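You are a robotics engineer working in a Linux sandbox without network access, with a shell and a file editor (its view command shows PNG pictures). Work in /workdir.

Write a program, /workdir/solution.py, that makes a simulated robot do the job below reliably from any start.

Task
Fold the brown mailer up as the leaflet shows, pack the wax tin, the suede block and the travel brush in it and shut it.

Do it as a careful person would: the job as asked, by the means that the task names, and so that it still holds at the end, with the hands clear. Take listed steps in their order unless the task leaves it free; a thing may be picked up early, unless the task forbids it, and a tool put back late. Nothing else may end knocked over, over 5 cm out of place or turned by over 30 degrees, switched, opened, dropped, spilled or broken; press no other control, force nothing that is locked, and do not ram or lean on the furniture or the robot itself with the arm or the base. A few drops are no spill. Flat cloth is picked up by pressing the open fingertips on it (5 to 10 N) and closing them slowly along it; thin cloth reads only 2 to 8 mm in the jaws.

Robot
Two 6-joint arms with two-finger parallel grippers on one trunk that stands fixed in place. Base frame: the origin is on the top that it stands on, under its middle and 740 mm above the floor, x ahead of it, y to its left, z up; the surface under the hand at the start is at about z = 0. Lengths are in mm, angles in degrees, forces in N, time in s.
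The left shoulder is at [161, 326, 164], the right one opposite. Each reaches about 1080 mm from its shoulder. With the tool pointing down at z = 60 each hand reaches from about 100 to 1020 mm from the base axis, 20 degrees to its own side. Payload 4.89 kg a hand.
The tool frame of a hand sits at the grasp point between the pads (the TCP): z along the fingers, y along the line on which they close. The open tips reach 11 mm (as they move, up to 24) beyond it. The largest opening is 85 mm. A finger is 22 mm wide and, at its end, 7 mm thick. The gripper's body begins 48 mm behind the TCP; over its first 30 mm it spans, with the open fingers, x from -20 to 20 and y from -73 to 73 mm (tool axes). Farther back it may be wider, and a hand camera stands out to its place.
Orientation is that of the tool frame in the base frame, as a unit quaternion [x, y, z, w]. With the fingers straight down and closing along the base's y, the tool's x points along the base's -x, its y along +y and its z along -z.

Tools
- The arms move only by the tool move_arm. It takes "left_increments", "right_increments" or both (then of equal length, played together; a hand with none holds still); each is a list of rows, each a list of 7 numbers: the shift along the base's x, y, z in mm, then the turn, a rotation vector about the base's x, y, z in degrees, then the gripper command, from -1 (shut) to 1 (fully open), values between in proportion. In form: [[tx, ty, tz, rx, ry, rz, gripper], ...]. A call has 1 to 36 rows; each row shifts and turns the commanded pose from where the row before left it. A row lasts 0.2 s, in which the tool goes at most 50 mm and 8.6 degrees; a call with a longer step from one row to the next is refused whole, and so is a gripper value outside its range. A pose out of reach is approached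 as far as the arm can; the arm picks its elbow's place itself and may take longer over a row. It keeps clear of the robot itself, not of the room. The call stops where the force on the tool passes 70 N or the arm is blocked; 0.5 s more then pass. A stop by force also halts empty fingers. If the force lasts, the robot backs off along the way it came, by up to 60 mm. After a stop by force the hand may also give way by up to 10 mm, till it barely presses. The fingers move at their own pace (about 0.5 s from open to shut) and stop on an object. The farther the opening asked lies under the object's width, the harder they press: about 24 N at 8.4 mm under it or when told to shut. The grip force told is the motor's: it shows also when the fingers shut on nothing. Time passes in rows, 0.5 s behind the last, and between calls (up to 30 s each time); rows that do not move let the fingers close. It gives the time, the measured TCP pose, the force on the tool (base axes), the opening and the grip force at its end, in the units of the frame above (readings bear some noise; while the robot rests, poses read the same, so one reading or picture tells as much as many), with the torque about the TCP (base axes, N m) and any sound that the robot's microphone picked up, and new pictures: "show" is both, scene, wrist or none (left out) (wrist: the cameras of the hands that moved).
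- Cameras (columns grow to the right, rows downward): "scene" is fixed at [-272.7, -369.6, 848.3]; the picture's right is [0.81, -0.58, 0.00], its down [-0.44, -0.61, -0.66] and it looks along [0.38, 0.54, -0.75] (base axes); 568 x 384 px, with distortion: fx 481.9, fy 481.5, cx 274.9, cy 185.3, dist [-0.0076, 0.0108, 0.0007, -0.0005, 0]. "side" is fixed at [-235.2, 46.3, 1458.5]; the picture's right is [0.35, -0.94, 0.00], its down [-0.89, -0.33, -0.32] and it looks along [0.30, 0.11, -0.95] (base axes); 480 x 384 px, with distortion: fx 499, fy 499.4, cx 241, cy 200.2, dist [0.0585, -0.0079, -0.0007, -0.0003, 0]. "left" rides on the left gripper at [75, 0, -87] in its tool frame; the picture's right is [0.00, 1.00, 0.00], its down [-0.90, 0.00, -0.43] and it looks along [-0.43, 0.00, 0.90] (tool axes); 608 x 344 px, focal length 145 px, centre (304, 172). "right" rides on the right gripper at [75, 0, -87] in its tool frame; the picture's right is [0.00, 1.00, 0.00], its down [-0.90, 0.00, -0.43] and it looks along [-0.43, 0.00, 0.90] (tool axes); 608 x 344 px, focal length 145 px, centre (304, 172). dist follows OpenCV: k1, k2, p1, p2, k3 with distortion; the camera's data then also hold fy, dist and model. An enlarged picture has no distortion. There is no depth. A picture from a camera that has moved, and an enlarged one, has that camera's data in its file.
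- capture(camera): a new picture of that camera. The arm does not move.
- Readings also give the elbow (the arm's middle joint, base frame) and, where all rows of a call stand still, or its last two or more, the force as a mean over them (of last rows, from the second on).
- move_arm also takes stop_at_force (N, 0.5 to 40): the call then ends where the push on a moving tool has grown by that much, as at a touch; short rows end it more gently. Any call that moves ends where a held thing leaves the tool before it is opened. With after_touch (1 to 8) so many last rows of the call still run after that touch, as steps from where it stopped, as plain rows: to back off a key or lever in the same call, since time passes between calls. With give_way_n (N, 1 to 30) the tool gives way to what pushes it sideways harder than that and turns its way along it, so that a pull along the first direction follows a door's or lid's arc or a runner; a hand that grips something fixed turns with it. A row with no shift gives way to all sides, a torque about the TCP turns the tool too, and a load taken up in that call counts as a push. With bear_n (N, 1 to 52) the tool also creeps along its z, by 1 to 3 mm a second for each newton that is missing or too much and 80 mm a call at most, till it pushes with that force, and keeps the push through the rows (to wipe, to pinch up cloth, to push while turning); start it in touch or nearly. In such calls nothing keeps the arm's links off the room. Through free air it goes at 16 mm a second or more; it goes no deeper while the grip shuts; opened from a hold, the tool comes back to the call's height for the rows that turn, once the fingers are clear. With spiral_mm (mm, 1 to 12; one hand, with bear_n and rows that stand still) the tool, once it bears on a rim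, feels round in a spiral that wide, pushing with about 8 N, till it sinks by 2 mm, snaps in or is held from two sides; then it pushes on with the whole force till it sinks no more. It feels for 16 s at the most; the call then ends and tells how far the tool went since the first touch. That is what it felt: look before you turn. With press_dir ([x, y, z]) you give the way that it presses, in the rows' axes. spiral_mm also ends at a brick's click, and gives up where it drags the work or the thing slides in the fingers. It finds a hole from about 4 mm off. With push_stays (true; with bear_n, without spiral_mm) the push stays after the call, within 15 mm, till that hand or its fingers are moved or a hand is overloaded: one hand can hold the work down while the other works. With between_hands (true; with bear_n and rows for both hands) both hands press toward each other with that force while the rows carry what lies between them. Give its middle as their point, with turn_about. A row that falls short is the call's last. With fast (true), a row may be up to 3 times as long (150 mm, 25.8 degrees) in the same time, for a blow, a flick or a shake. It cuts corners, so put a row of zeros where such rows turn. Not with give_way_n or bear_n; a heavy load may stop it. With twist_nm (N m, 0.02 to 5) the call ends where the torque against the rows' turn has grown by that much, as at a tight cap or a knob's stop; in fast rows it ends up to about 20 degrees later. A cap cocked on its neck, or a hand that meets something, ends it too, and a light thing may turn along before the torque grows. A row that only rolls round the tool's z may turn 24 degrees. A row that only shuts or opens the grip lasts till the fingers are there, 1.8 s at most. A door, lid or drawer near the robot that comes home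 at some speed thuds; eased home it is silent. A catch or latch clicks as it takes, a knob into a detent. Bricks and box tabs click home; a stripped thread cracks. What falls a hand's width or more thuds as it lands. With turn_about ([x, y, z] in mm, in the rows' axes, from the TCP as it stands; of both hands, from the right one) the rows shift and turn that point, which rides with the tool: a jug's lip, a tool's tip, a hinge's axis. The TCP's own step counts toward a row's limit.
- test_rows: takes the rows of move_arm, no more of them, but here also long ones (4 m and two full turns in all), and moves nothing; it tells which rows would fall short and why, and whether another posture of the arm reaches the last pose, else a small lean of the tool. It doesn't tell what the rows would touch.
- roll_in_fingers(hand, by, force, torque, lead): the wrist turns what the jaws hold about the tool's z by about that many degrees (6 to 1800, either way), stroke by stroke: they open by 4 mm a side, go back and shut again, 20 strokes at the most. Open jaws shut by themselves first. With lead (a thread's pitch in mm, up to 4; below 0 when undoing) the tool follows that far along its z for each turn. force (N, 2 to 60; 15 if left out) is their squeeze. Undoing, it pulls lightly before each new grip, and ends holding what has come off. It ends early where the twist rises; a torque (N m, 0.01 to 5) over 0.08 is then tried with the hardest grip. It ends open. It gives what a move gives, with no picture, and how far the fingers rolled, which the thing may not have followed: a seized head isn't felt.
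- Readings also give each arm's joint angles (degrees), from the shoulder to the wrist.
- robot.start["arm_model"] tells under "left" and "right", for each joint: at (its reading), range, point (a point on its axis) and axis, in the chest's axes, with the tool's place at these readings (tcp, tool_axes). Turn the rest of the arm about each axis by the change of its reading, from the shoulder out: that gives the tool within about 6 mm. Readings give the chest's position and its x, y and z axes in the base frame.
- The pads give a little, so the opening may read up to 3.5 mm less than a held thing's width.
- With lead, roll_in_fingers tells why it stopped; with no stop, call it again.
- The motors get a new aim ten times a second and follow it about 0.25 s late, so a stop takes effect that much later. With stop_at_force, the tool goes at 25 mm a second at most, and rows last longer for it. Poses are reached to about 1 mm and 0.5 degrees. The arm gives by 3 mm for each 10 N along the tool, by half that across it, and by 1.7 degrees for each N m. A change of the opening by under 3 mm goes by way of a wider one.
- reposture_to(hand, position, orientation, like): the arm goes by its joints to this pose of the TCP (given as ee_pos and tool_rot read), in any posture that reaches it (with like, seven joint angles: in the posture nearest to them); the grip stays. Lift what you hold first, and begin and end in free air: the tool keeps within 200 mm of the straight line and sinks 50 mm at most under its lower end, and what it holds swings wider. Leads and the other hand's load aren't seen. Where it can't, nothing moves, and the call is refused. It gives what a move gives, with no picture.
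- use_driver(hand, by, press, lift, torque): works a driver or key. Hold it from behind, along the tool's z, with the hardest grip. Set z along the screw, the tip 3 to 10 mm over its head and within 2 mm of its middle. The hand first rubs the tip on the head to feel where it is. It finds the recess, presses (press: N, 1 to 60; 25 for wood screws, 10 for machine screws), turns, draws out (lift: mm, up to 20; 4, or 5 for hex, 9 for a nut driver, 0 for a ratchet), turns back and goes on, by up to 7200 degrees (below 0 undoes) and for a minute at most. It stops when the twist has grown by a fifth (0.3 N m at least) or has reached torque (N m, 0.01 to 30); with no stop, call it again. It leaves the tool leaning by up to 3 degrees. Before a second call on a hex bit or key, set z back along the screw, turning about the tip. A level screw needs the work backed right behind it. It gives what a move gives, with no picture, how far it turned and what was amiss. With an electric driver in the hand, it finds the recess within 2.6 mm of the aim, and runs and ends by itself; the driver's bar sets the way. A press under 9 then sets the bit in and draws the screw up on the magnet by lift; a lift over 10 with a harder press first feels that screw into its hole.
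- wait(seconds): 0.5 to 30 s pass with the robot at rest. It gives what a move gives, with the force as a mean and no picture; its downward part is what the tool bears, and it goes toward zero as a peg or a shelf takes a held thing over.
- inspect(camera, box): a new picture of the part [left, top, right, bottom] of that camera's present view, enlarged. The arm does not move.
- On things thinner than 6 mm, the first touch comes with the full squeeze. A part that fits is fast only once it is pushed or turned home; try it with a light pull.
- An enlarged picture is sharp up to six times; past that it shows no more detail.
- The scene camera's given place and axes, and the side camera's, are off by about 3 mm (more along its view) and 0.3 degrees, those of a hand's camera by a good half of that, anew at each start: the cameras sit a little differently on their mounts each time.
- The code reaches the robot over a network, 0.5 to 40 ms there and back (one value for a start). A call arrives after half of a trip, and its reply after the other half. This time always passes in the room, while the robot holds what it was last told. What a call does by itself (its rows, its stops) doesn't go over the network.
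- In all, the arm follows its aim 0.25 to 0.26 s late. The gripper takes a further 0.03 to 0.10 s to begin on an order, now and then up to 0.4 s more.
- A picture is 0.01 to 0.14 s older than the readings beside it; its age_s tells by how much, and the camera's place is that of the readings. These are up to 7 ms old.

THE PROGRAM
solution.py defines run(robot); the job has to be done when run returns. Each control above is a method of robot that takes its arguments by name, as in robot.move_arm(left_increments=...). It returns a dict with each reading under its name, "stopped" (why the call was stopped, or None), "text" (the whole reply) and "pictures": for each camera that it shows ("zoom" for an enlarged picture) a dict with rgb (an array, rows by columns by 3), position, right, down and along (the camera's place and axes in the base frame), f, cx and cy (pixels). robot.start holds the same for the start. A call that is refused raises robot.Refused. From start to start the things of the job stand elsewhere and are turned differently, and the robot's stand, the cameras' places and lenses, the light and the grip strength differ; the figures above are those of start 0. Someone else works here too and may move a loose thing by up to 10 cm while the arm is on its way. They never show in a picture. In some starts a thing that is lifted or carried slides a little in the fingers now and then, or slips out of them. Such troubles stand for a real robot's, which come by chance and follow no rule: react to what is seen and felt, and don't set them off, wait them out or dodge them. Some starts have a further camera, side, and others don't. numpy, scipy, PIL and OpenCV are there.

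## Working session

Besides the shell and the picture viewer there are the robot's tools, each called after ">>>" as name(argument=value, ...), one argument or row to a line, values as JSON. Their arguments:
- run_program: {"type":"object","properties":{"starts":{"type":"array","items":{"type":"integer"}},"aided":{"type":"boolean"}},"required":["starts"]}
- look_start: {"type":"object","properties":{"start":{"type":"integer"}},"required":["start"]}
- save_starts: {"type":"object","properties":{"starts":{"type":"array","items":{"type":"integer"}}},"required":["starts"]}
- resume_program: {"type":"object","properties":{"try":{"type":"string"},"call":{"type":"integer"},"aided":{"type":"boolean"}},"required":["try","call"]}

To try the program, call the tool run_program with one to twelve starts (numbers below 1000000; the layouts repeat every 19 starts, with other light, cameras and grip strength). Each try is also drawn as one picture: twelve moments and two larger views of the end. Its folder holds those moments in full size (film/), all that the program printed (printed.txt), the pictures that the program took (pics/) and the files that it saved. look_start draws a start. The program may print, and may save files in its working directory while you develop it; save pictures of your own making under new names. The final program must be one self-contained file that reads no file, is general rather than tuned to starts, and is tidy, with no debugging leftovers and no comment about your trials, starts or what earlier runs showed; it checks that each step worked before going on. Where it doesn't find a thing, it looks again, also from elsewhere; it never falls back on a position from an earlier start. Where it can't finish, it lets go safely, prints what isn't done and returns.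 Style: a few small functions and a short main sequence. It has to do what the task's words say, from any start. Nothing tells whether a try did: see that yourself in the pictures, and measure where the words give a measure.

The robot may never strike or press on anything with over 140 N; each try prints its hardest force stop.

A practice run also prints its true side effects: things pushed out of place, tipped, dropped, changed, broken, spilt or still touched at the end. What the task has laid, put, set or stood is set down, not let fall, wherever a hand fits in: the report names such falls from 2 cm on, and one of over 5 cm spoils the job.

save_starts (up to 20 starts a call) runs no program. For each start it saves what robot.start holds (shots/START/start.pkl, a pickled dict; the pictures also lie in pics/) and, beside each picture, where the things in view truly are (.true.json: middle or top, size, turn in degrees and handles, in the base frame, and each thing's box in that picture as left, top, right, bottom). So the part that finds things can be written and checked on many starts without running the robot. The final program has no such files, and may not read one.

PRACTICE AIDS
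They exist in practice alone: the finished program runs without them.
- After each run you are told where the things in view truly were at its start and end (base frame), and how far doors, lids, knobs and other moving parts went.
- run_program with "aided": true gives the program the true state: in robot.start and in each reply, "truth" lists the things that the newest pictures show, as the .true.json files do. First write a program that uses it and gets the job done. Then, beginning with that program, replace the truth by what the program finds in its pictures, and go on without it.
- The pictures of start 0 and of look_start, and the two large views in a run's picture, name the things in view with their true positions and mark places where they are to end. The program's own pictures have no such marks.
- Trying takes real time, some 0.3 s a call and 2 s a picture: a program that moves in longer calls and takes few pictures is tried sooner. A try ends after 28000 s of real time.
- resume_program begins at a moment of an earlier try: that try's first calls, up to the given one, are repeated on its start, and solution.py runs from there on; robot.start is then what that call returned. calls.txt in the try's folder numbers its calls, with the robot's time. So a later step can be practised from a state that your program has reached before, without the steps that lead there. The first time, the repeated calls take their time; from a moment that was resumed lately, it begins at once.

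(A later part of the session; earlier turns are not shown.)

```bash
cd /workdir && cat src/d_pack.py && cat src/f_main.py && cat lg.sh && cat exp/dbg.py
```

```text
# ---- Moving and packing the items ----

Grasp = namedtuple("Grasp", "hand way width lean")
SKIM = 16


def grasp_way(item, pose, width, lean):
    """The hand as it holds an item on the table, its jaws closing along the pose's yaw. Leaning, it grips as deep as it can."""
    height = 1.5 + FINGER * abs(unit(lean)[1]) if lean else item.size[2] - 12
    return opened(Way(vec(*pose[:2], height), spin(z=pose[2]) * down(-90, 0, lean), width - 10), 0)


def grasps(item, pose, lean, crosswise):
    hand, round_one = (1 if pose[1] < 0 else -1), item.size[0] == item.size[1]
    return [Grasp(hand, grasp_way(item, pose + (0, 0, twist), item.size[across], lean), item.size[across], lean)
            for across in crosswise for twist in range(90 * across, 360, 30 if round_one else 180)]


def opened(way, opening):
    """The same pose of the hand with its jaws opened, which draws the fingertips back."""
    return along(way, tip_reach(opening) - tip_reach(way.opening), opening=opening)


def held_pose(item, grasp, way):
    """Where an item lies when the hand that holds it stands at that waypoint."""
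    return vec(*way.tip[:2], bearing(way.turn.apply([0, 1, 0])) + 90 * (grasp.width != item.size[0]))


def grasp_room(grasp, obstacles):
    jaws, fingers = grasp.way.turn.apply([[0, grasp.width / 2 + 16, 0], [0, 0, 40]])
    tips = balls(*((grasp.way.tip + side * jaws, grasp.way.tip + side * jaws - fingers, 8) for side in (-1, 1)))
    return min(gap(tips, obstacles) + 15, gap(tips, arm_shape(grasp.hand, grasp.way)[0]) - 36,
               *(room(grasp.hand, above(grasp.way, z), obstacles) for z in (0, 70)))


def holds(arms, grasp):
    return 11 < arms.read(grasp.hand, "opening") < grasp.width + 3.5


def pick(arms, eyes, name, grasp):
    """Looks at an item twice from just above, and lifts it if it lies still and the grasp suits it. Tells whether it is in the jaws."""
    hand, expected, obstacles = grasp.hand, eyes.items[name], eyes.obstacles(name)
    stand_by(arms, -hand)
    arms.go(hand, *route(arms, hand, arms.from_base(above(opened(grasp.way, 85), 50)), 190))
    if not eyes.relocate(name, eyes.picture(hand), expected):
        return False
    shift, turn = eyes.items[name][:2] - expected[:2], wrap(eyes.items[name][2] - expected[2], 180)
    way = grasp.way._replace(tip=grasp.way.tip + (*shift, 0), turn=spin(z=turn) * grasp.way.turn)
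    if np.linalg.norm(shift) > 18 or abs(turn) > 18 or grasp_room(grasp._replace(way=way), obstacles) < min(8, grasp_room(grasp, obstacles) - 4):
        return False
    way, wide = arms.from_base(way), grasp.width + (8 if in_box(eyes, name) else 26)
    arms.go(hand, above(opened(way, wide), 28))
    again = eyes.close_look(name, eyes.picture(hand), eyes.items[name])
    if again is not None and np.linalg.norm((again - eyes.items[name])[:2]) > 10:
        eyes.items[name] = again
        return False
    arms.trust_reading(hand)
    arms.go(hand, opened(way, wide)._replace(pace=10), *pause(0.4), Way(None, opening=0), *pause(0.6), above(way, SKIM, pace=8))
    return holds(arms, grasp)


def lower(arms, hand, goal):
    """Lowers a held item until it touches. If it lands high up, on a wall, it is tried nearer to the mailer's middle."""
    hover = arms.at(hand).tip[2]
    for nudge in (0, 8, 16):
        way = goal._replace(tip=goal.tip - vec(*nudge * unit(bearing(goal.tip)), 0))
        arms.trust_reading(hand)
        arms.go(hand, level_with(way, hover - 2))
        arms.go(hand, above(way, -7, pace=4.5), stop_at_force=4)
        if arms.at(hand).tip[2] < way.tip[2] + 28 or arms.read(hand, "opening") < 11:
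            return way
        arms.go(hand, level_with(way, hover))
    raise Failed("something is in the way")


def set_down(arms, eyes, name, grasp, goal):
    """Carries the held item low over a place, sets it down there and sees where it lies."""
    hand, item = grasp.hand, ITEMS[name]
    arms.go(hand, *route(arms, hand, goal, 90, eyes.obstacles(name), goal.tip[2] + SKIM))
    goal = lower(arms, hand, goal) if holds(arms, grasp) else goal
    if not holds(arms, grasp):
        return eyes.search(name)
    free, place = arms.read(hand, "opening") + 8.5, arms.to_base(goal)
    arms.go(hand, Way(None, opening=free), *pause(0.4), above(opened(goal, free), 75, pace=25))
    pictures = [eyes.picture(h) for h in (hand, -hand)]
    eyes.follow(pictures=pictures)
    seen = eyes.close_look(name, pictures[0], place.tip)
    eyes.items[name] = held_pose(item, grasp, place) if seen is None else seen


def transfer(arms, eyes, name, grasp, place):
    """Tries once to bring an item to a place. If the arm gets stuck, later plans shun that grasp."""
    try:
        if pick(arms, eyes, name, grasp):
            set_down(arms, eyes, name, grasp, arms.from_base(place))
    except Failed:
        eyes.shunned.append(grasp.way.turn)
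        let_go(arms)
        with suppress(Failed):
            stand_by(arms, grasp.hand)


def handle(arms, eyes, name, plan):
    """Moves an item for as long as plan(eyes, name) gives a grasp and a place for it."""
    for _ in range(10):
        move = plan(eyes, name)
        if move is None:
            eyes.shunned.clear()
            return
        transfer(arms, eyes, name, *move)
    raise GivenUp(f"the {name} could not be moved")


def best_grasp(eyes, name, pose, lean, crosswise):
    """The room at the roomiest grasp with that lean, and that grasp."""
    def room_of(grasp):
        return min(grasp_room(grasp, obstacles), 45) - 100 * any((grasp.way.turn * turn.inv()).magnitude() < 0.6 for turn in eyes.shunned)

    obstacles = eyes.obstacles(name)
    return max(((room_of(grasp), grasp) for grasp in grasps(ITEMS[name], pose, lean, crosswise)), key=lambda pair: pair[0])


def free_spots(eyes, name, hand, taken):
    """Places for an item on that hand's side and outside the taken part of the table, the handiest first."""
    table = eyes.table
    free = (table.clearance(taken) > ITEMS[name].size[0] / 2 + 8) & (table.clearance(~table.bare) > 42) & eyes.apart(name, table, 100)
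    spots = [xy for xy in table.xy[::4, ::4][free[::4, ::4]] if 100 < xy[0] < 480 and hand * xy[1] < 0]
    return sorted(spots, key=lambda xy: np.linalg.norm(xy - (300, -230 * hand)) + 2 * max(0, 305 - np.linalg.norm(xy - pan_axis(hand))))[:40]


def setting_aside(eyes, name, taken):
    """A grasp of an item and a free place for it; if possible one from which it can go straight into the box."""
    def room_of(move):
        grasp, way = move
        space = grasp_room(grasp._replace(way=way), obstacles)
        return space if space < 12 else min(space, max(12, best_grasp(eyes, name, held_pose(item, grasp, way), item.lean, [item.across])[0]))

    item, obstacles = ITEMS[name], eyes.obstacles(name)
    # An item that is taken a little askew turns into line as the jaws close.
    picks = [best_grasp(eyes, name, eyes.items[name] + (0, 0, askew), lean, {item.across, True})
             for askew in (0, -15, 15) for lean in (0, -20, 20, -32, 32, -42, 42, -50, 50)]
    picks = [grasp for space, grasp in picks if space >= min(20, max(pair[0] for pair in picks))]
    moves = [(grasp, grasp_way(item, (*xy, twist), grasp.width, grasp.lean))
             for xy in free_spots(eyes, name, picks[0].hand, taken) for grasp in picks[:3] for twist in range(0, 360, 45)]
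    if not moves:
        raise GivenUp(f"there is no free place for the {name}")
    return roomiest(moves, room_of, 20)


def footprint(table, shapes, margin):
    """The part of the table that the mailer covers in these shapes, with room for the hands round it."""
    hulls = [cv2.convexHull(np.float32(np.vstack(folded(shape, CORNERS))[:, :2]))[:, 0] for shape in shapes]
    return table.clearance(table.marked(hulls)) <= margin


def clear_away(arms, eyes, taken):
    """Sets aside the items that lie on a part of the table."""
    def plan(eyes, name):
        if (taken & (eyes.table.distance(eyes.items[name]) < ITEMS[name].size[0] / 2 - 5)).any():
            return setting_aside(eyes, name, taken)

    for name in ITEMS:
        handle(arms, eyes, name, plan)


def in_box(eyes, name):
    return (np.abs(spin(z=-eyes.pose()[2]).apply(eyes.items[name] - eyes.pose())[:2]) < (86, 52)).all()


def clear_of_flaps(eyes, name):
    """Whether an item in the box leaves room along the walls for the tuck flap and the wings."""
    x, y = placed(placed(ITEMS[name].outline, *eyes.items[name]) - eyes.pose()[:2], 0, 0, -eyes.pose()[2]).T
    return y.min() > -43 and np.abs(x).max() < 75


def place_in_box(eyes, item):
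    xy = placed(np.array([item.place]), *eyes.pose())[0]
    return above(grasp_way(item, (*xy, eyes.pose()[2]), item.size[item.across], item.lean), CARD)


def packing(eyes, name):
    """The next move toward the box: straight in, or first to a place where the hand can take the item upright."""
    if in_box(eyes, name):
        return None
    item = ITEMS[name]
    space, grasp = best_grasp(eyes, name, eyes.items[name], item.lean, [item.across])
    return (grasp, place_in_box(eyes, item)) if space >= 10 else setting_aside(eyes, name, footprint(eyes.table, [eyes.shape], 30))


def repacking(eyes, name):
    """The move that takes an item up inside the box and puts it right."""
    item, place = ITEMS[name], place_in_box(eyes, ITEMS[name])
    grasp = min(grasps(item, eyes.items[name], item.lean, [item.across]), key=lambda g: (g.way.turn * place.turn.inv()).magnitude())
    return grasp._replace(way=above(grasp.way, CARD)), place


def pack(arms, eyes):
    rise(arms, 130, *HANDS)
    for name in ITEMS:
        handle(arms, eyes, name, packing)
        for _ in range(2):
            if not clear_of_flaps(eyes, name):
                transfer(arms, eyes, name, *repacking(eyes, name))
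                handle(arms, eyes, name, packing)
    look_out(arms)
    eyes.follow({k: eyes.shape[k] for k in ("back", "lid")})


# ---- Bringing the mailer to where both arms reach it ----

def work_spot(table):
    """Where both arms reach all round the blank, as far as the table's edge and what stands on it allow."""
    spots = [vec(min(240, table.edge - 60) - 6 * k, -16 - 3 * k, -90) for k in range(8)]
    return roomiest(spots, lambda spot: table.clearance(table.tall)[table.marked(folded({**flat(*spot), "tuck": 58}, CORNERS)) > 0].min(), 5)


def between(*poses):
    """Poses on the way through these."""
    return [a + part * vec(*(b - a)[:2], wrap(b[2] - a[2])) for a, b in zip(poses, poses[1:]) for part in np.linspace(0, 1, 7)]


def drags(eyes):
    """The flaps by which the blank is dragged to the work spot, each with the poses on the way; a raised front wall goes round the mast."""
    here, work = eyes.pose(), work_spot(eyes.table)
    if -170 < here[2] < -10:
        return [(TUCK_FLAP, between(here, *[vec(work[0], 70, here[2])] * int(eyes.shape["front"] > 10), work))]
    turned = vec(min(eyes.table.edge - 143, 180), 100, -150)
    return [(FRONT_FLAP, between(here, vec(205, -55, 135), turned)), (TUCK_FLAP, between(turned, vec(work[0], 70, -150), work))]


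def drag(arms, eyes, poses):
    """Drags the blank through these poses by the pinched flap."""
    grip = arms.at(1)
    for pose in poses:
        arms.go(1, arms.from_base(Way(vec(*placed(grip.tip[None], *pose)[0], grip.tip[2]), spin(z=pose[2]) * grip.turn, pace=20)))
        eyes.shape.update(zip(("x", "y", "yaw"), pose))
        check_pinch(arms)
    eyes.follow()


def slide_blank(arms, eyes, toward):
    """Slides the blank some way toward a place, under the right hand's open fingertips."""
    touch = Way(vec(25, -30, CARD), down(-90), 85)
    way = (toward - eyes.pose())[:2]
    shift = min(110, 1.3 * np.linalg.norm(way)) * unit(bearing(way))
    end = arms.from_base(arms.to_base(touch)._replace(tip=arms.to_base(touch).tip + (*shift, 0)))
    stand_by(arms, -1)
    arms.go(1, *route(arms, 1, above(touch, 6), 90))
    arms.trust_reading(1)
    arms.go(1, touch._replace(pace=3))
    arms.go(1, *pause(0.6), end._replace(pace=5), bear_n=8)
    arms.trust_reading(1)
    arms.go(1, above(end, 90))
    eyes.shape.update(zip("xy", eyes.pose()[:2] + 0.7 * shift))
    eyes.follow()


def turn_blank(arms, eyes, poses):
    """Drags the blank round by its front wall, and lets that spring back between the open jaws."""
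    if eyes.pose()[0] < 90:
        raise Failed("the blank lies too near the robot for both hands")
    grab_flap(arms, eyes, FRONT_FLAP)
    arms.go(1, pinch(FRONT_FLAP, 90, pace=6))
    eyes.shape["front"] = 90
    drag(arms, eyes, poses)
    arms.go(1, Way(None, opening=85), *pause(0.4), along(arms.at(1), -60, opening=85), Way(vec(0, 60, 110)))
    eyes.shape["front"] = 49
    eyes.follow()


def fetch_blank(arms, eyes):
    """Clears the way and drags the blank to the work spot, where the right hand keeps hold of the tuck flap.
    Where no flap can be had, the blank is first slid part of the way."""
    for _ in range(10):
        ways = drags(eyes)
        clear_away(arms, eyes, footprint(eyes.table, [flat(*pose) for _, poses in ways for pose in poses], 35))
        flap, poses = ways[0]
        if not eyes.recognised:
            eyes.look_over({k: eyes.shape[k] for k in ("front", "tuck") if eyes.shape[k] > 5})
        if eyes.off(poses[0]) > 15:
            continue
        try:
            if flap is FRONT_FLAP:
                turn_blank(arms, eyes, poses[1:])
                continue
            grab_raised_tuck(arms, eyes) if eyes.shape["back"] > 6 else grab_flap(arms, eyes, flap)
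            drag(arms, eyes, poses[1:])
            if eyes.off(poses[-1]) < 8:
                return
        except Failed:
            pass
        let_go(arms)
        eyes.follow({flap.crease: eyes.shape[flap.crease] / 2})
        if eyes.recognised and eyes.off(poses[0]) < 15 and eyes.off(poses[6]) > 12:
            with suppress(Failed):
                slide_blank(arms, eyes, poses[6])
    raise GivenUp("the blank could not be brought to the work spot")


def recentre(arms, eyes):
    """Drags the open tray back to the work spot by its front wall, if it has strayed."""
    work, front = work_spot(eyes.table), eyes.shape["front"]
    if front > 60 and eyes.shape["lid"] < 10 and (np.abs(wrap(eyes.pose() - work)) > (22, 22, 10)).any():
        grip = Way(vec(30, -HINGE_Y - 40 * unit(front)[0], 38), down(0), 40)
        let_go(arms)
        stand_by(arms, -1)
        arms.go(1, *route(arms, 1, above(grip, 45), 130))
        close_on(arms, grip)
        drag(arms, eyes, between(eyes.pose(), work)[1:])
        arms.go(1, Way(None, opening=40), *pause(0.4), above(arms.at(1), 70, opening=40))
        look_out(arms)
        eyes.follow({"front": front})


# ---- The job ----

def fold(arms, eyes, step, *where, to, within, also=(), tries=3):
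    """Repeats a step until the creases are seen at the angles that it is to give them; others also move with it.
    What looks wrong from where the hands end is first looked at from both sides."""
    def wrong(seen):
        return ", ".join(f"the {k} crease stands at {seen[k]:.0f} instead of {to[k]} degrees" for k in to if abs(seen[k] - to[k]) > within)

    angles = {**to, **dict(also)}
    for _ in range(tries):
        with suppress(Failed):
            recentre(arms, eyes)
            step(arms, eyes, *where)
            if not wrong(eyes.follow(angles)):
                break
        let_go(arms)
        if not wrong(eyes.look_over(angles)):
            break
    else:
        raise GivenUp(wrong(eyes.shape))
    eyes.shape.update(angles)


def both(part, angle):
    return {f"{side} {part}": angle for side in HANDS.values()}


def fold_tray(arms, eyes):
    eyes.survey()
    fold(arms, eyes, fold_back_wall, to={"back": 81, "lid": -38}, within=14, also={"tuck": 40, **both("back ear", -12)}, tries=4)
    fold(arms, eyes, fold_front_wall, to={"front": 88}, within=14, also=both("front ear", -15))
    for hand in (1, -1):
        fold(arms, eyes, fold_ears, hand, to={f"{HANDS[hand]} {wall} ear": 90 for wall in ("front", "back")}, within=20)
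    fold(arms, eyes, right_walls, to=UPRIGHT, within=8, also={"lid": -36})
    for hand in (1, -1):
        fold(arms, eyes, fold_side, hand, to=side_angles(hand), within=14, also=UPRIGHT, tries=4)


def close_box(arms, eyes):
    for hand in (1, -1):
        fold(arms, eyes, fold_wing, hand, to={f"{HANDS[hand]} wing": 92}, within=25, also={"lid": -9, "back": 85, "tuck": 38})
    fold(arms, eyes, swing_lid, to={"lid": 37}, within=14, also={"tuck": 45, "back": 90})
    fold(arms, eyes, crease_tuck, to={"tuck": 62}, within=11)
    fold(arms, eyes, shut_lid, to={"lid": 90, "tuck": 90}, within=13, also={"front": 85}, tries=4)
    fold(arms, eyes, square_up, to={"lid": 90, "front": 88}, within=13, tries=2)


def run(robot):
    arms = Arms(robot)
    eyes = Eyes(arms)
    to_do = {"folding the mailer": fold_tray, "packing it": pack, "shutting it": close_box}
    try:
        for name in list(to_do):
            to_do[name](arms, eyes)
            del to_do[name]
        print("The mailer is folded, packed and shut.")
    except (Failed, GivenUp, robot.Refused) as trouble:
        print(f"Not done: {', '.join(to_do)} ({trouble}).")
        let_go(arms)
#!/bin/bash
# lg.sh RUN [grep pattern] [width]
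cat /workdir/runs/$1*/log.txt | sed -E 's/ ~hardest press.*//; s/:[0-9]+</</; s/ [0-9.]+s / /; s/ \(the readings.*//; s/; the commanded pose.*//; s/: the force on the tool changed by as much as was asked/ touch/; s/STOP stopped in/STOP/' | grep -E "${2:-^[0-9]+ [A-Z]|STOP|~}" | cut -c1-${3:-170}


# ---- practice logging only ----
import pickle, sys, time as _time, traceback
np.set_printoptions(precision=1, suppress=True, linewidth=200)
NM={'front wall':'front','back wall':'back','lid':'lid','tuck flap':'tuck'}
for _s in('left','right'): NM.update({f'{_s} front ear':f'{_s} front ear',f'{_s} back ear':f'{_s} back ear',f'{_s} lid wing':f'{_s} wing',f'{_s} outer wall':f'{_s} wall',f'{_s} wall top':f'{_s} rim',f'{_s} inner wall':f'{_s} inner'})
def short(k): return k if ' ' not in k else k[0].upper()+''.join(w[0] for w in k.split()[1:])+('g' if 'wing' in k else '')
class D: T={}; n=0; t=0.; rec=[]; calls=0; fresh={}; arms=None; eyes=None
def log(*a):
    with open('log.txt','a') as f: print(f'{D.t:.0f}',*a,file=f)
def keep(**k):
    with open('rec.pk','ab') as f: pickle.dump(k,f)
def things(r):
    t=r.get('truth') or []
    if isinstance(t,dict): t=t.get('things',t)
    return {x['name']:x for x in t}
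def caller(skip=('move','go','<dictcomp>','<listcomp>','<genexpr>','<lambda>','move_arm','rise','picture','capture')):
    f=sys._getframe(2); out=[]
    while f and len(out)<2:
        if f.f_code.co_name not in skip and not f.f_code.co_name.startswith('_'): out.append(f'{f.f_code.co_name}:{f.f_lineno}' if not out else f.f_code.co_name)
        f=f.f_back
    return '<'.join(out)
def true_shape(T,last):
    s=dict(last); P={NM[n[13:]]:t for n,t in T.items() if 'now' in t and n[13:] in NM}
    for n,t in P.items(): s[n]=t['now']
    ys=[];cs=[]
    for n,t in P.items():
        if n in('front','back','lid','tuck') or n.endswith(('wall','rim','inner')): ys.append((bearing(t['axis'])-bearing(PANELS[n][2])-s['yaw']+180)%360-180+s['yaw'])
    if ys: s['yaw']=np.mean(ys)
    for n,t in P.items():
        if PANELS[n][0]=='floor': cs.append(np.array(t['pivot'][:2])-spin(z=s['yaw']).apply([*PANELS[n][1],0])[:2])
    if 'brown mailer' in T: cs.append(T['brown mailer']['centre'][:2])
    if cs: s['x'],s['y']=np.mean(cs,0)
    return s,P,bool(cs)
class Proxy:
    def __init__(s,r): s.r=r; s.start=r.start; s.Refused=r.Refused
    def capture(s,camera):
        r=s.r.capture(camera=camera); D.n+=1; D.calls+=1; D.t=r.get('time',D.t); p=r['pictures'][camera]; p['n']=D.n=D.calls; p['cam']=camera; p['truth']=things(r); return r
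    def move_arm(s,**kw):
        r=s.r.move_arm(**kw); D.t=r['time']; D.calls+=1; A=D.arms; o=f'  c{D.calls} {caller()}'
        for h,nm in HANDS.items():
            F=A.axes.inv().apply(r[nm+'_ft_force']); op=r[nm+'_opening']; mv=nm+'_increments' in kw
            if mv:
                tip=A.local((np.array(r[nm+'_ee_pos']),Rotation.from_quat(r[nm+'_tool_rot'])),np.clip(op,0,85)).tip; e=tip-A.at(h).tip
                o+=f' {nm[0].upper()}{tip.round().astype(int)}'+(f' e{e}' if np.linalg.norm(e)>3 else '')
            if np.linalg.norm(F)>2.5: o+=f' {nm[0]}F{F.round().astype(int)}'
            if mv and 1<op<84: o+=f' o{op:.1f}'
        if r['stopped']: o+=' STOP '+str(r['stopped'])[:170]
        for line in r['text'].split('\n'):
            if not line.startswith(('left_','right_','chest','time','left joints','right joints','stopped','stops so far','head pan','hardest press')) and line.strip(): o+=' ~'+line[:170]
        log(re.sub(r'\[ +','[',re.sub(r'(?<=\S)  +',' ',o))); return r
def _patch():
    ai,ei,fo,cl,se,fi,fa,si=Arms.__init__,Eyes.__init__,Eyes.follow,Eyes.close_look,Eyes.search,fitted,Failed.__init__,spot_item
    pic=Eyes.picture
    def _ai(s,r): D.arms=s; ai(s,r)
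    def _ei(s,a): D.eyes=s; ei(s,a); log('mount',s.mount)
    def _pic(s,h): p=pic(s,h); D.rec=(D.rec+[p])[-8:]; return p
    def slim(ps): return [{k:v for k,v in p.items() if k in('n','cam','truth','position','right','down','along','f','cx','cy')} for p in ps]
    def merged(ps):
        T={}
        for p in ps: T.update(p.get('truth',{}))
        return T
    def _fi(g,d,ps): r=fi(g,d,ps); D.fit.append(f'{(np.abs(r[1])<2.5).sum()}/{len(r[1])}'); return r
    def _fo(s,angles=(),pictures=None):
        before=dict(s.shape); D.fit=[]; t=_time.process_time(); r=fo(s,angles,pictures); t=_time.process_time()-t; ps=pictures or D.rec[-2:]; T=merged(ps); ts,P,has=true_shape(T,r)
        o=f"SEE {caller()} p{ps[0]['n']} [{r['x']:.0f} {r['y']:.0f} {r['yaw']:.0f}] {'>'.join(D.fit)} {t:.1f}s"
        if has: o+=f" err{vec(*spin(z=-r['yaw']).apply([r['x']-ts['x'],r['y']-ts['y'],0])[:2],r['yaw']-ts['yaw'])}"
        for k in CREASES:
            if k in dict(angles) or (k in P and max(abs(r[k]-ts[k]),abs(s.shape[k]-ts[k]))>8): o+=f" {short(k)}={r[k]:.0f}"+(f"({ts[k]:.0f})" if k in P else '')
        log(o); keep(kind='follow',who=caller(),before=before,angles=dict(angles),pics=slim(ps),seen=dict(r),t=D.t); return r
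    def _si(*a,**k): r=si(*a,**k); D.sc.append(r[0]); return r
    def off(name,pose,T):
        if name not in T or pose is None: return ''
        t=T[name]; c=t.get('centre') or t.get('top'); return f" err{vec(*(pose[:2]-c[:2]),0 if name=='wax tin' else wrap(pose[2]-t['yaw'],180))} z{c[2]:.0f}"+(f" tilt{t['tilt']}" if t.get('tilt',0)>3 else '')
    def _cl(s,name,p,near,reach=130,base=0.):
        D.sc=[]; r=cl(s,name,p,near); log(f"LOOK {caller()} p{p['n']} {name} {r} sc{np.round(D.sc,2).tolist()}{off(name,r,p['truth'])}")
        keep(kind='close',name=name,pics=slim([p]),near=near,reach=reach,base=base,got=r,items=dict(s.items),t=D.t); return r
    def _se(s,name,pictures=None):
        D.sc=[]
        try: se(s,name,pictures)
        finally: log(f"SEARCH {caller()} p{D.n} {name} {s.items.get(name)} sc{np.round(D.sc,2).tolist()}{off(name,s.items.get(name),merged(pictures or D.rec[-4:]))}")
    def _fa(s,*a): fa(s,*a); log('FAILED',caller(),*a)
    D.sc=[]; D.fit=[]
    Arms.__init__,Eyes.__init__,Eyes.follow,Eyes.close_look,Eyes.search,Eyes.picture,Failed.__init__=_ai,_ei,_fo,_cl,_se,_pic,_fa
    globals().update(fitted=_fi,spot_item=_si)
_patch()
_run=run
def run(robot):
    try: _run(Proxy(robot))
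    except Exception: log('CRASH',traceback.format_exc()); print('CRASH',traceback.format_exc()[-300:])
    log('END cpu',round(_time.process_time()))
```

```bash
cd /workdir && cat src/b_spot.py src/b_track.py
```

```text
# ---- Finding things on the table ----

def oblong(length, width, middle=0.0):
    return np.array(both_halves((length / 2, -width / 2), (length / 2, width / 2))) + (middle, 0)


def disc(radius):
    return np.array([radius * unit(a) for a in range(0, 360, 15)])


# A mark on an item: its colour map, its outlines on the top, how far it runs down the sides,
# the contrast that other things reach too, and by how much the mark usually exceeds that.
Mark = namedtuple("Mark", "colour outlines depth stray usual")
# An item, with its place in the box, whether it lies across the box there, and the lean of the hand that packs it.
Item = namedtuple("Item", "size outline marks place across lean")
BLOCK_ENDS = [oblong(13, 27, x) for x in (-22.5, 22.5)]
ITEMS = {
    "wax tin": Item((52, 52, 17), disc(26), [Mark("red", [disc(26)], 8, 0, 0.25), Mark("light", [disc(20)], 0, 0, 0.6)], (19, -13), False, 0),
    "suede block": Item((58, 27, 16), oblong(58, 27), [Mark("blue", [oblong(32, 27)], 16, 0, 0.4), Mark("light", BLOCK_ENDS, 0, 0, 0.3)], (16, 30.5), False, -10),
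    "travel brush": Item((80, 28, 22), oblong(80, 28), [Mark("orange", [oblong(80, 28)], 14, 0.18, 0.45)], (-32, 3.5), True, 0),
}


class Area:
    """A rectangle of the table, cut into square cells."""

    def __init__(self, low, high, cell):
        self.cell = cell
        self.xy = np.dstack(np.meshgrid(np.arange(low[0], high[0], cell), np.arange(low[1], high[1], cell)))

    def seen(self, picture, colour, z):
        """One of a picture's colour maps as it would look from straight above, for things at that height."""
        return sample(picture[colour], pixels(picture, in_view(picture, np.insert(self.xy, 2, z, axis=2))))

    def distance(self, point):
        return np.linalg.norm(self.xy - point[:2], axis=2)

    def clearance(self, mask):
        """Each cell's distance to the nearest marked one."""
        return np.minimum(cv2.distanceTransform(np.uint8(mask == 0), cv2.DIST_L2, 5), 1000) * self.cell

    def marked(self, outlines):
        mask = np.zeros(self.xy.shape[:2], np.uint8)
        for outline in outlines:
            cv2.fillPoly(mask, [np.int32(8 * (outline[:, :2] - self.xy[0, 0]) / self.cell)], 1, shift=3)
        return mask


def placed(outline, x, y, yaw):
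    return outline[:, :2] @ [unit(yaw), unit(yaw + 90)] + (x, y)


def stencil(outlines, cell, beside=(), spared=()):
    """A filter for the contrast of outlines with their surroundings. What is beside them counts as part, unless it is spared."""
    half = cell * np.ceil((np.abs(np.vstack([*outlines, *beside, *spared])).max() + 12) / cell)
    square = Area((-half, -half), (half + cell / 2,) * 2, cell)
    inside = square.marked(outlines) | square.marked(beside) & ~square.marked(spared)
    around = (square.clearance(inside) <= 5 + cell) & (inside == 0)
    return np.float32(inside / inside.sum() - around / around.sum())


def best_match(area, yaws, score):
    """The highest of score(yaw) over the area, and its x, y and yaw."""
    peaks = [(cv2.minMaxLoc(score(yaw)), yaw) for yaw in yaws]
    (_, value, _, (column, row)), yaw = max(peaks, key=lambda peak: peak[0][1])
    return value, vec(*area.xy[row, column], yaw)


def spot_blank(pictures):
    area, outlines = Area((-250, -600), (650, 600), 5), folded(flat(0, 0, 0), CORNERS)
    card = sum(area.seen(p, "card", CARD) for p in pictures) / len(pictures)
    return best_match(area, range(0, 360, 4), lambda yaw: cv2.filter2D(card, -1, stencil([placed(o, 0, 0, yaw) for o in outlines], area.cell)))


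def spot_item(item, pictures, area, allowed, yaws, near=None):
    """How clearly the pictures show that item in an area, and where. Told a place near it, it also reckons with its sides."""
    top, eye = item.size[2], pictures[0]["position"]

    def contrast(seen, yaw, outlines, depth):
        outlines = [placed(o, 0, 0, yaw) for o in outlines]
        sides = [] if near is None else [o + (eye[:2] - near[:2] - o) * d / (eye[2] - top + d) for o in outlines for d in np.linspace(0, depth, 6)]
        return cv2.filter2D(seen, -1, stencil(outlines, area.cell, sides, [placed(item.outline, 0, 0, yaw)]))

    def score(yaw):
        marks = [(contrast(seen, yaw, outlines, depth) - stray) / usual for seen, (_, outlines, depth, stray, usual) in zip(maps, item.marks)]
        return np.maximum(marks, 0).prod(axis=0) ** (1 / len(marks)) * allowed

    maps = [sum(area.seen(p, mark.colour, top) for p in pictures) / len(pictures) for mark in item.marks]
    return best_match(area, [0] if item.size[0] == item.size[1] else yaws, score)


# ---- Keeping track of the scene ----

LEAFLET_SLOPE = 0.3


class Table(Area):
    """A map of the table top: how far it reaches, where it is bare, and what stands on it."""

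    def __init__(self, pictures, shape):
        super().__init__((-200, -800), (760, 800), 5)
        seen = np.max([self.seen(p, "table", 0) for p in pictures], axis=0) > 0.5
        seen = (self.clearance(self.clearance(~seen) > 15) <= 15) | self.marked(folded(shape, CORNERS))
        columns, rows = (np.flatnonzero(counts > 0.3 * counts.max()) for counts in (seen.sum(axis=0), seen.sum(axis=1)))
        self.top = np.zeros(seen.shape, bool)
        self.top[rows[0]:rows[-1], columns[0]:columns[-1]] = True
        self.edge = self.xy[0, columns[-1], 0]
        self.bare = self.top & (self.clearance(self.clearance(seen) > 35) > 55)
        covered = self.top & (seen == 0) & (self.xy[..., 0] > 280)
        _, patches, sizes, _ = cv2.connectedComponentsWithStats(np.uint8(covered))
        self.tall = self.clearance(self.clearance(covered & (sizes[patches, 4] > 1000)) > 50) > 50
        rim = self.xy[self.tall & (self.clearance(~self.tall) < 40)][::60]
        self.standing = [(x + LEAFLET_SLOPE * z, y, z, 15) for x, y in rim for z in (20, 75, 130, 185, 240)]


# Places from which the hands look over the table: ahead, aside, up, and the wrist's lean.
VIEWS = (((270, 150, 300, 25), (360, 330, 310, 35)), ((340, 110, 330, 38), (400, 430, 330, 15)), ((320, 160, 215, 0),))
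SWAYING = {"front": 2, "back": 3, "lid": 4, "tuck": 4, **{f"{side} {part}": 4 for side in HANDS.values() for part in ("front ear", "back ear", "wing")}}


class Eyes:
    """Keeps track of the table, the mailer and the items with the cameras on the hands."""

    def __init__(self, arms):
        self.arms, self.items, self.shunned, self.cast = arms, {}, [], {}
        self.mount = {h: mount_error(arms.reading["pictures"][name], *arms.measured(h)) for h, name in HANDS.items()}
        self.shape, self.table, self.recognised = flat(0, 0, 0), None, False

    def picture(self, hand):
        picture = self.arms.robot.capture(camera=HANDS[hand])["pictures"][HANDS[hand]]
        if hand not in self.cast:
            self.cast[hand] = colour_cast(picture)
        return tinted({**picture, "position": picture["position"] + self.mount[hand] @ camera_axes(picture)}, self.cast[hand])

    def overview(self, views):
        pictures, arms = [], self.arms
        for x, y, z, lean in views:
            arms.move({h: route(arms, h, arms.from_base(Way(vec(x, -h * y, z), down(180, lean), 0)), 330) for h in HANDS})
            pictures += [self.picture(h) for h in HANDS]
        return pictures

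    def seek_blank(self, pictures):
        """Seeks the blank all over the table, and tells whether the pictures show it."""
        score, pose = spot_blank(pictures)
        if score > 0.6:
            self.shape.update(zip(("x", "y", "yaw"), pose))
            self.follow(pictures=pictures)
        return score > 0.6

    def survey(self):
        """Finds the flat blank, maps the table and finds the items."""
        pictures = []
        for views in VIEWS:
            pictures += self.overview(views)
            if self.seek_blank(pictures):
                self.table = Table(pictures, self.shape)
                self.arms.standing = self.table.standing
                for name in ITEMS:
                    self.search(name, pictures)
                return
        raise GivenUp("the mailer is not to be seen")

    def pose(self):
        return vec(self.shape["x"], self.shape["y"], wrap(self.shape["yaw"]))

    def off(self, pose):
        """The most that the mailer is off a pose, in millimetres or degrees."""
        return np.abs(wrap(self.pose() - pose)).max()

    def follow(self, angles=(), pictures=None):
        """Measures the mailer afresh, after a step that was to bring creases to these angles; the hands' frame goes with it."""
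        pictures, angles = pictures or [self.picture(h) for h in HANDS], dict(angles)
        doubts = {"x": 6, "y": 6, "yaw": 3, **{k: v for k, v in SWAYING.items() if abs(self.shape[k]) > 5}, **dict.fromkeys(angles, 6)}
        shape = bent_onto(self.shape, self.shape, angles, pictures)
        moved = shifted_onto(shape, pictures)
        if agreement(moved, pictures) > 1.1 * agreement(shape, pictures):
            shape = shifted_onto(bent_onto(moved, self.shape, angles, pictures), pictures)
        shape, errors = fitted(shape, doubts, pictures)
        self.recognised = (np.abs(errors) < 2.5).sum() > max(20, len(errors) / 2)
        if self.recognised:
            self.shape.update({k: shape[k] for k in ("x", "y", "yaw", *angles)})
        self.arms.set_frame(*self.pose())
        return self.shape

    def look_over(self, angles):
        """Measures the mailer from both sides, and from farther off if it does not look as it should. The ears do not show from there."""
        angles = {k: angle for k, angle in angles.items() if not k.endswith("ear")}
        for views in VIEWS[::-1]:
            pictures = self.overview(views)
            self.follow(angles, pictures)
            if not self.recognised and self.shape["back"] < 30:
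                self.seek_blank(pictures)
            if self.recognised:
                return self.shape
        raise GivenUp("the mailer no longer has a shape that can be worked on")

    def apart(self, name, area, distance=24):
        """The cells of an area that lie so far from the other items."""
        return np.all([area.distance(pose) > distance for other, pose in self.items.items() if other != name], axis=0)

    def search(self, name, pictures=None):
        """Looks for an item all over the table, from other places too if need be."""
        allowed = self.table.top & ~self.table.tall & self.apart(name, self.table)
        for views in VIEWS * 2:
            score, pose = spot_item(ITEMS[name], pictures or self.overview(views), self.table, allowed, range(0, 180, 10))
            if score > 0.15:
                self.items[name] = pose
                return
            pictures = None
        raise GivenUp(f"the {name} is not to be seen")

    def close_look(self, name, picture, near):
        """The exact pose of an item that lies near a place, or None. One that has tumbled is known by its outline alone."""
        item, wide = ITEMS[name], Area(near[:2] - 190, near[:2] + 190, 2.5)
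        tumbled = item._replace(marks=[Mark("thing", [item.outline], item.size[2], 0.25, 0.9)])
        for looks, reach in ((item, 130), (tumbled, 25)):
            likely = self.apart(name, wide) * (wide.distance(near) < reach) * (1 - wide.distance(near) / 400)
            pose = spot_item(looks, [picture], wide, likely, range(0, 180, 10), near)[1]
            narrow = Area(pose[:2] - 70, pose[:2] + 70, 1)
            score, pose = spot_item(looks, [picture], narrow, narrow.distance(pose) < 14, pose[2] + np.arange(-12, 13, 1.5), pose)
            if score > 0.4:
                return pose

    def relocate(self, name, picture, near):
        """Notes where an item lies now. Tells whether the picture showed it close by; else it is sought all over the table."""
        pose = self.close_look(name, picture, near)
        if pose is None:
            self.search(name)
        else:
            self.items[name] = pose
        return pose is not None

    def obstacles(self, name=None):
        """Balls for what stands on the table, the mailer's raised panels and the other items."""
        found = [*self.table.standing, *((*p, 3) for p in np.vstack(folded(self.shape, EDGES))[::4] if p[2] > 8)]
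        for other, pose in self.items.items():
            length, width, _ = ITEMS[other].size
            if other != name:
                found += [(*(pose[:2] + part * (length - width) * unit(pose[2])), 10, width / 2) for part in (-0.5, 0, 0.5)]
        return np.array(found)
```

```bash
cd /workdir && cat src/a_motion.py; ls runs/062_start511*/ runs/062_start511*/pics | head -40
```

```text
"""Folds the brown mailer, packs the wax tin, the suede block and the travel brush in it, and shuts it.

The cameras on the hands fit a model of the mailer to what they see. The hands move in the mailer's own frame:
its origin lies in the middle of the floor, y points toward the lid, and x toward the right side wall.
Creases are bent past square and held there, since card springs back. Lengths are in mm, angles in degrees.
"""
import re
from collections import namedtuple
from contextlib import suppress

import cv2
import numpy as np
from scipy.ndimage import maximum_filter1d
from scipy.spatial.transform import Rotation

HANDS = {-1: "left", 1: "right"}
PAN_X, PAN_Y, ROOM_WALL = 60.0, 420.0, 700.0
CARD = 1.5


class Failed(Exception):
    """A step that went wrong and may be tried again."""


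class GivenUp(Exception):
    """The job cannot be finished."""


# ---- Moving the hands ----

def vec(*values):
    return np.array(values, float)


def unit(degrees):
    return vec(np.cos(np.radians(degrees)), np.sin(np.radians(degrees)))


def wrap(degrees, period=360):
    return (degrees + period / 2) % period - period / 2


def spin(x=0.0, y=0.0, z=0.0):
    return Rotation.from_rotvec(np.radians([x, y, z]))


def tip_reach(opening):
    """How far the fingertips stand beyond the tool's centre point."""
    return np.sqrt(57.5 ** 2 - (opening / 2 - 5.5) ** 2) - 33.1


def down(camera, lean_x=0.0, lean_y=0.0):
    """Fingers down, the camera toward that bearing, the wrist leaning toward +x and +y."""
    return spin(y=lean_x) * spin(x=-lean_y) * spin(z=camera) * spin(x=180)


def bearing(v):
    return np.degrees(np.arctan2(v[1], v[0]))


def pan_axis(hand):
    return vec(PAN_X, -hand * PAN_Y)


def stretch(hand, wrist):
    """The bearing in which that arm stretches to have its wrist there. The hand's camera cannot swing through it."""
    reach = wrist[:2] - pan_axis(hand)
    return bearing(reach) - hand * np.degrees(np.arcsin(min(1, 133.3 / np.linalg.norm(reach))))


# A waypoint: the point between the fingertips, the tool's turn, the opening, and mm per row to get there.
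Way = namedtuple("Way", "tip turn opening pace", defaults=(None, None, 45.0))


def along(way, distance, **changes):
    """The waypoint moved along its own fingers."""
    return way._replace(tip=way.tip + way.turn.apply([0, 0, distance]), **changes)


def level_with(way, z):
    return way._replace(tip=vec(*way.tip[:2], z))


def above(way, height, **changes):
    return way._replace(tip=way.tip + [0, 0, height], **changes)


class Arms:
    """Moves the hands (-1 left, 1 right) along waypoints given in a frame on the table."""

    def __init__(self, robot):
        self.robot, self.reading, self.clicked = robot, robot.start, False
        self.origin, self.axes, self.standing = vec(0, 0, 0), spin(), []
        self.opening = {h: float(np.clip(self.read(h, "opening"), 0, 85)) for h in HANDS}
        self.aim = {h: self.measured(h) for h in HANDS}

    def read(self, hand, name):
        return np.array(self.reading[f"{HANDS[hand]}_{name}"], float)

    def measured(self, hand):
        return self.read(hand, "ee_pos"), Rotation.from_quat(self.read(hand, "tool_rot"))

    def set_frame(self, x, y, yaw):
        self.origin, self.axes = vec(x, y, self.origin[2]), spin(z=yaw)

    def force(self, hand):
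        return self.axes.inv().apply(self.read(hand, "ft_force"))

    def stretch_way(self, hand):
        """The level direction in which that arm stretches out."""
        return self.axes.inv().apply([*unit(stretch(hand, self.aim[hand][0])), 0])[:2]

    def to_base(self, way):
        return way._replace(tip=self.origin + self.axes.apply(way.tip), turn=self.axes * way.turn)

    def from_base(self, way):
        return way._replace(tip=self.axes.inv().apply(way.tip - self.origin), turn=self.axes.inv() * way.turn)

    def local(self, pose, opening):
        tip = pose[0] + pose[1].apply([0, 0, tip_reach(opening)])
        return self.from_base(Way(tip, pose[1], opening))

    def at(self, hand):
        return self.local(self.aim[hand], self.opening[hand])

    def felt(self, hand):
        return self.local(self.measured(hand), float(np.clip(self.read(hand, "opening"), 0, 85)))

    def trust_reading(self, *hands):
        """In free air, count from where the hand really is, which cancels the arm's sag."""
        for hand in hands:
            self.aim[hand] = self.measured(hand)

    def poses(self, hand, ways):
        """One tool pose and opening for each row along the waypoints."""
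        here, out = self.at(hand), []
        for way in ways:
            if way.tip is None and way.opening is not None:
                way = along(here, tip_reach(way.opening) - tip_reach(here.opening), opening=way.opening)
            way = Way(*(old if new is None else new for old, new in zip(here, way)))
            shift, turn = np.subtract(way.tip, here.tip), (way.turn * here.turn.inv()).as_rotvec()
            sweep = np.degrees(np.linalg.norm(turn))
            count = max(np.linalg.norm(shift) / way.pace, sweep / min(8.0, way.pace), 1.0)
            for part in np.linspace(0, 1, int(np.ceil(count - 1e-6)) + 1)[1:]:
                opening = here.opening + part * (way.opening - here.opening)
                tip, tool, *_ = eased(hand, self.to_base(Way(here.tip + part * shift, Rotation.from_rotvec(part * turn) * here.turn)))
                out.append((tip - tool.apply([0, 0, tip_reach(opening)]), tool, opening))
            here = way
        return out

    def move(self, paths, **options):
        """Plays each hand's waypoints together. Where something slips from the fingers it goes on; the caller checks its grip."""
        plans = {h: self.poses(h, ways) for h, ways in paths.items()}
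        resting = {h: [(*self.aim[h], self.opening[h])] for h in HANDS if h not in plans}
        first, length, stops = 0, max(map(len, plans.values())), 0
        while first < length:
            steps = range(first, min(first + 36, length))
            rows = {f"{HANDS[h]}_increments": [self.row(h, *plan[min(i, len(plan) - 1)]) for i in steps] for h, plan in plans.items()}
            self.reading = self.robot.move_arm(**rows, **options)
            self.clicked |= "click" in self.reading["text"]
            stop = self.reading["stopped"] or "out of reach" * ("out of reach" in self.reading["text"])
            if not stop:
                first += 36
                continue
            stops, row = stops + 1, re.search(r"row (\d+)", stop)
            first += int(row.group(1)) - 1 if row else 0
            self.opening.update({h: plan[min(first, len(plan) - 1)][2] for h, plan in plans.items()})
            self.trust_reading(*HANDS)
            if "stop_at_force" in options:
                return
            if stops > 3 or "left the tool" not in stop:
                raise Failed(stop)
            plans.update(resting)

    def row(self, hand, place, tool, opening):
        """The next row for move_arm, shortened to what a row may do."""
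        shift, turn = place - self.aim[hand][0], np.degrees((tool * self.aim[hand][1].inv()).as_rotvec())
        part = min(1.0, 49.9 / (np.linalg.norm(shift) + 1e-9), 8.55 / (np.linalg.norm(turn) + 1e-9))
        self.aim[hand], self.opening[hand] = (self.aim[hand][0] + part * shift, spin(*part * turn) * self.aim[hand][1]), opening
        return [float(v) for v in (*part * shift, *part * turn, np.clip(opening / 42.5 - 1, -1, 1))]

    def go(self, hand, *ways, **options):
        return self.move({hand: ways}, **options)


def pause(seconds):
    return [Way(None)] * round(seconds / 0.2)


def rise(arms, height, *hands):
    """Lifts the hands straight up, if they are lower than that."""
    arms.move({h: [Way(vec(*arms.at(h).tip[:2], max(height, arms.at(h).tip[2])))] for h in hands})


def let_go(arms):
    """Sets down or frees whatever the hands hold, and lifts them off the work. The lower one, which may pin it, goes last."""
    for hand in sorted(HANDS, key=lambda h: -arms.at(h).tip[2]):
        width = float(arms.read(hand, "opening"))
        with suppress(Failed):
            if width > arms.opening[hand] + 1:
                if width > 12:
                    arms.go(hand, Way(arms.at(hand).tip * [1, 1, 0], pace=5), stop_at_force=5)
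                arms.go(hand, Way(None, opening=min(85, max(36, width + 12))), *pause(0.4))
            if arms.at(hand).tip[2] < 100:
                arms.go(hand, along(arms.at(hand), -45, pace=15))
        with suppress(Failed):
            rise(arms, 130, hand)
        arms.trust_reading(hand)
runs/062_start511/:
calls.txt
film
film.png
log.txt
pics
printed.txt
rec.pk
solution.py

runs/062_start511/pics:
000_left.json
000_left.png
000_right.json
000_right.png
000_scene.json
000_scene.png
000_side.json
000_side.png
003_left.json
003_left.png
004_right.json
004_right.png
006_left.json
006_left.png
007_right.json
007_right.png
012_right.json
012_right.png
014_right.json
014_right.png
021_right.json
021_right.png
022_left.json
022_left.png
029_left.json
029_left.png
030_right.json
030_right.png
036_left.json
```

```bash
cd /workdir && sed -n '186,206p' runs/062_start511/calls.txt | cut -c1-260; ls runs/062_start511/pics | grep -E '^(19|20|21|22|23|24)' | grep png | tr '\n' ' '; cat src/b_see.py | head -120
```

```text
186 327.1 s move_arm
187 329.8 s move_arm
188 329.8 s capture
189 331.1 s move_arm
190 331.1 s capture
191 333.5 s move_arm
192 334.9 s move_arm
193 337.0 s move_arm
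194 337.0 s capture
195 340.4 s move_arm
196 340.4 s capture
197 341.2 s move_arm
198 341.2 s capture
199 349.0 s move_arm
200 349.7 s move_arm
201 356.2 s move_arm
202 356.9 s move_arm
203 361.4 s move_arm
204 363.7 s move_arm
205 363.7 s capture
206 363.8 s capture
193_left.png 194_right.png 200_left.png 201_right.png 214_left.png 215_right.png 220_right.png 222_right.png 226_right.png 228_right.png 230_right.png 238_right.png 239_left.png 244_left.png 246_left.png 

# ---- The mailer's model, and fitting it to pictures ----

def both_halves(*outline):
    return [*outline, *((-x, y) for x, y in outline[::-1])]


def blank_panels():
    """Each panel's parent, a point and the direction of its crease, and its outline on the flat blank."""
    ear = [(83.5, 51.5), (125, 51.5), (128.5, 55), (128.5, 93), (103, 107.5), (83.5, 109)]
    wing = [(77.5, 112.5), (90, 116), (100, 121), (110, 128), (120, 138), (131.5, 152), (131.5, 181.5), (77.5, 200)]
    corner = [vec(52, 239.5) + 22 * unit(a) for a in range(0, 91, 15)]
    notch = [vec(0, -110) + 10.5 * unit(a) for a in (0, 30, 60)]
    panels = {"floor": (None, (0, 0), (1, 0), both_halves((85.8, -48.7), (85.8, 48.7))),
              "front": ("floor", (0, -48.7), (-1, 0), both_halves((83.5, -48.7), (83.5, -110), *notch, (0, -99.5))),
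              "back": ("floor", (0, 48.7), (1, 0), both_halves((83.5, 48.7), (83.5, 110.4))),
              "lid": ("back", (0, 110.4), (1, 0), both_halves((77.5, 110.4), (77.5, 205.3))),
              "tuck": ("lid", (0, 205.3), (1, 0), both_halves((74, 205.3), *corner))}
    for hand, side in HANDS.items():
        for name, parent, outline in (("front ear", "front", np.multiply(ear, (1, -1))), ("back ear", "back", ear), ("wing", "lid", wing),
                                      ("wall", "floor", [(85.8, -49), (147.8, -49), (147.8, 49), (85.8, 49)]),
                                      ("rim", f"{side} wall", [(147.8, -47), (152.3, -47), (152.3, 47), (147.8, 47)]),
                                      ("inner", f"{side} rim", [(152.3, -46.5), (213.3, -43.3), (213.3, 43.3), (152.3, 46.5)])):
            panels[f"{side} {name}"] = (parent, (hand * outline[0][0], 0), (0, -hand), np.multiply(outline, (hand, 1)))
    return panels


PANELS = blank_panels()
CREASES = list(PANELS)[1:]


def edge_pairs(outline):
    """Points every few millimetres round an outline, each followed by one a little farther on."""
    points = []
    for a, b in zip(np.array(outline), np.roll(outline, -1, 0)):
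        count = int(np.linalg.norm(b - a) / 6)
        points += [a + (b - a) * (k + 0.5 + step) / count for k in range(count) for step in (0, 0.1)]
    return points


CORNERS = [np.array([(*p, 0, 1) for p in panel[3]]) for panel in PANELS.values()]
EDGES = [np.array([(*p, 0, 1) for p in edge_pairs(panel[3])]) for panel in PANELS.values()]


def folded(shape, points):
    """Each panel's points in the base frame, for a shape that gives x, y, yaw and the creases' angles."""
    frames = {}
    for name, (parent, point, axis, _) in PANELS.items():
        frame = np.eye(4)
        if parent:
            frame[:3, :3] = cv2.Rodrigues(np.radians(shape[name]) * vec(*axis, 0))[0]
            frame[:3, 3] = vec(*point, 0) - frame[:3, :2] @ point
        else:
            frame[:3, :3], frame[:3, 3] = cv2.Rodrigues(np.radians([0, 0, shape["yaw"]]))[0], (shape["x"], shape["y"], CARD / 2)
        frames[name] = frames.get(parent, np.eye(4)) @ frame
    return [p @ frame[:3].T for p, frame in zip(points, frames.values())]


def flat(x, y, yaw):
    return {"x": x, "y": y, "yaw": yaw, **dict.fromkeys(CREASES, 0.0)}


def camera_axes(picture):
    return np.array([picture["right"], picture["down"], picture["along"]])


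def in_view(picture, points):
    return (points - picture["position"]) @ camera_axes(picture).T


def pixels(picture, seen):
    return seen[..., :2] / np.maximum(seen[..., 2:], 1) * picture["f"] + (picture["cx"] - 0.5, picture["cy"] - 0.5)


def sample(image, where):
    return cv2.remap(image, where.astype(np.float32), None, cv2.INTER_LINEAR, borderValue=0)


def ramp(values, low, high):
    return np.clip((values - low) / (high - low), 0, 1).astype(np.float32)


# Edges of the open gripper in its own camera's view, in the tool frame: two ends, and a step toward the background.
GRIPPER_EDGES = (((-10.4, 42.6, 5), (-10.4, 42.6, -25), (0, -0.9, 0)), ((11.6, 43.6, 8.1), (11.6, 48, 8.1), (0, 0, 0.9)),
                 ((12.6, 8, -49.4), (12.6, 12, -49.4), (0, 0, 0.45)))


def mount_error(picture, place, turn):
    """How far a hand's camera sits off its given place, along its own axes, from where it sees the dark gripper."""
    errors = np.mgrid[-4:4:25j, -4:4:25j, -7:7:43j].reshape(3, -1).T
    green, contrast = cv2.GaussianBlur(picture["rgb"][..., 1].astype(np.float32), (0, 0), 0.8), 0
    for side in (-1, 1):
        points = np.vstack([(np.linspace(a, b, 5) + np.multiply(step, side)) * (1, y, 1) for a, b, step in GRIPPER_EDGES for y in (-1, 1)])
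        contrast += side * sample(green, pixels(picture, in_view(picture, place + turn.apply(points)) - errors[:, None])).sum(axis=1)
    return errors[np.argmax(contrast - (errors ** 2).sum(axis=1))]


TABLE_TINT = (-18, 17)


def tints(picture):
    """How warm, how yellow and how bright each pixel is. The first two are ratios of the channels, which shade hardly changes."""
    r, g, b = 100 * np.log(cv2.GaussianBlur(picture["rgb"].astype(np.float32), (0, 0), 0.8) + 8).transpose(2, 0, 1)
    return np.dstack([r - g, g - b, g])


def colour_cast(picture):
    """How far a camera's tints are off, judged by the green table top between the arms."""
    top = sample(tints(picture), pixels(picture, in_view(picture, np.mgrid[0:260:5, -340:340:5, :1][..., 0].T)))
    return np.float32([*np.median(top[(top[..., 0] < -4) & (top[..., 2] > 410)], axis=0)[:2] - TABLE_TINT, 0])


def tinted(picture, cast):
    """Adds colour maps to a picture."""
    warm, yellow, g = (tints(picture) - cast).transpose(2, 0, 1)
    brown = np.clip((yellow + 0.5 * warm - 24) / 12, -1, 1)
    card = brown * np.where(brown > 0, ramp(yellow, 14, 24), np.maximum(ramp(-warm, 2, 8) * ramp(g, 350, 390), ramp(g, 460, 485)))
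    green = -warm * ramp(yellow + 0.4 * warm, -2, 4) * ramp(g, 385, 400)
    table = ramp(green / np.median(np.append(green[green > 6], 20)), 0.3, 0.5)
```

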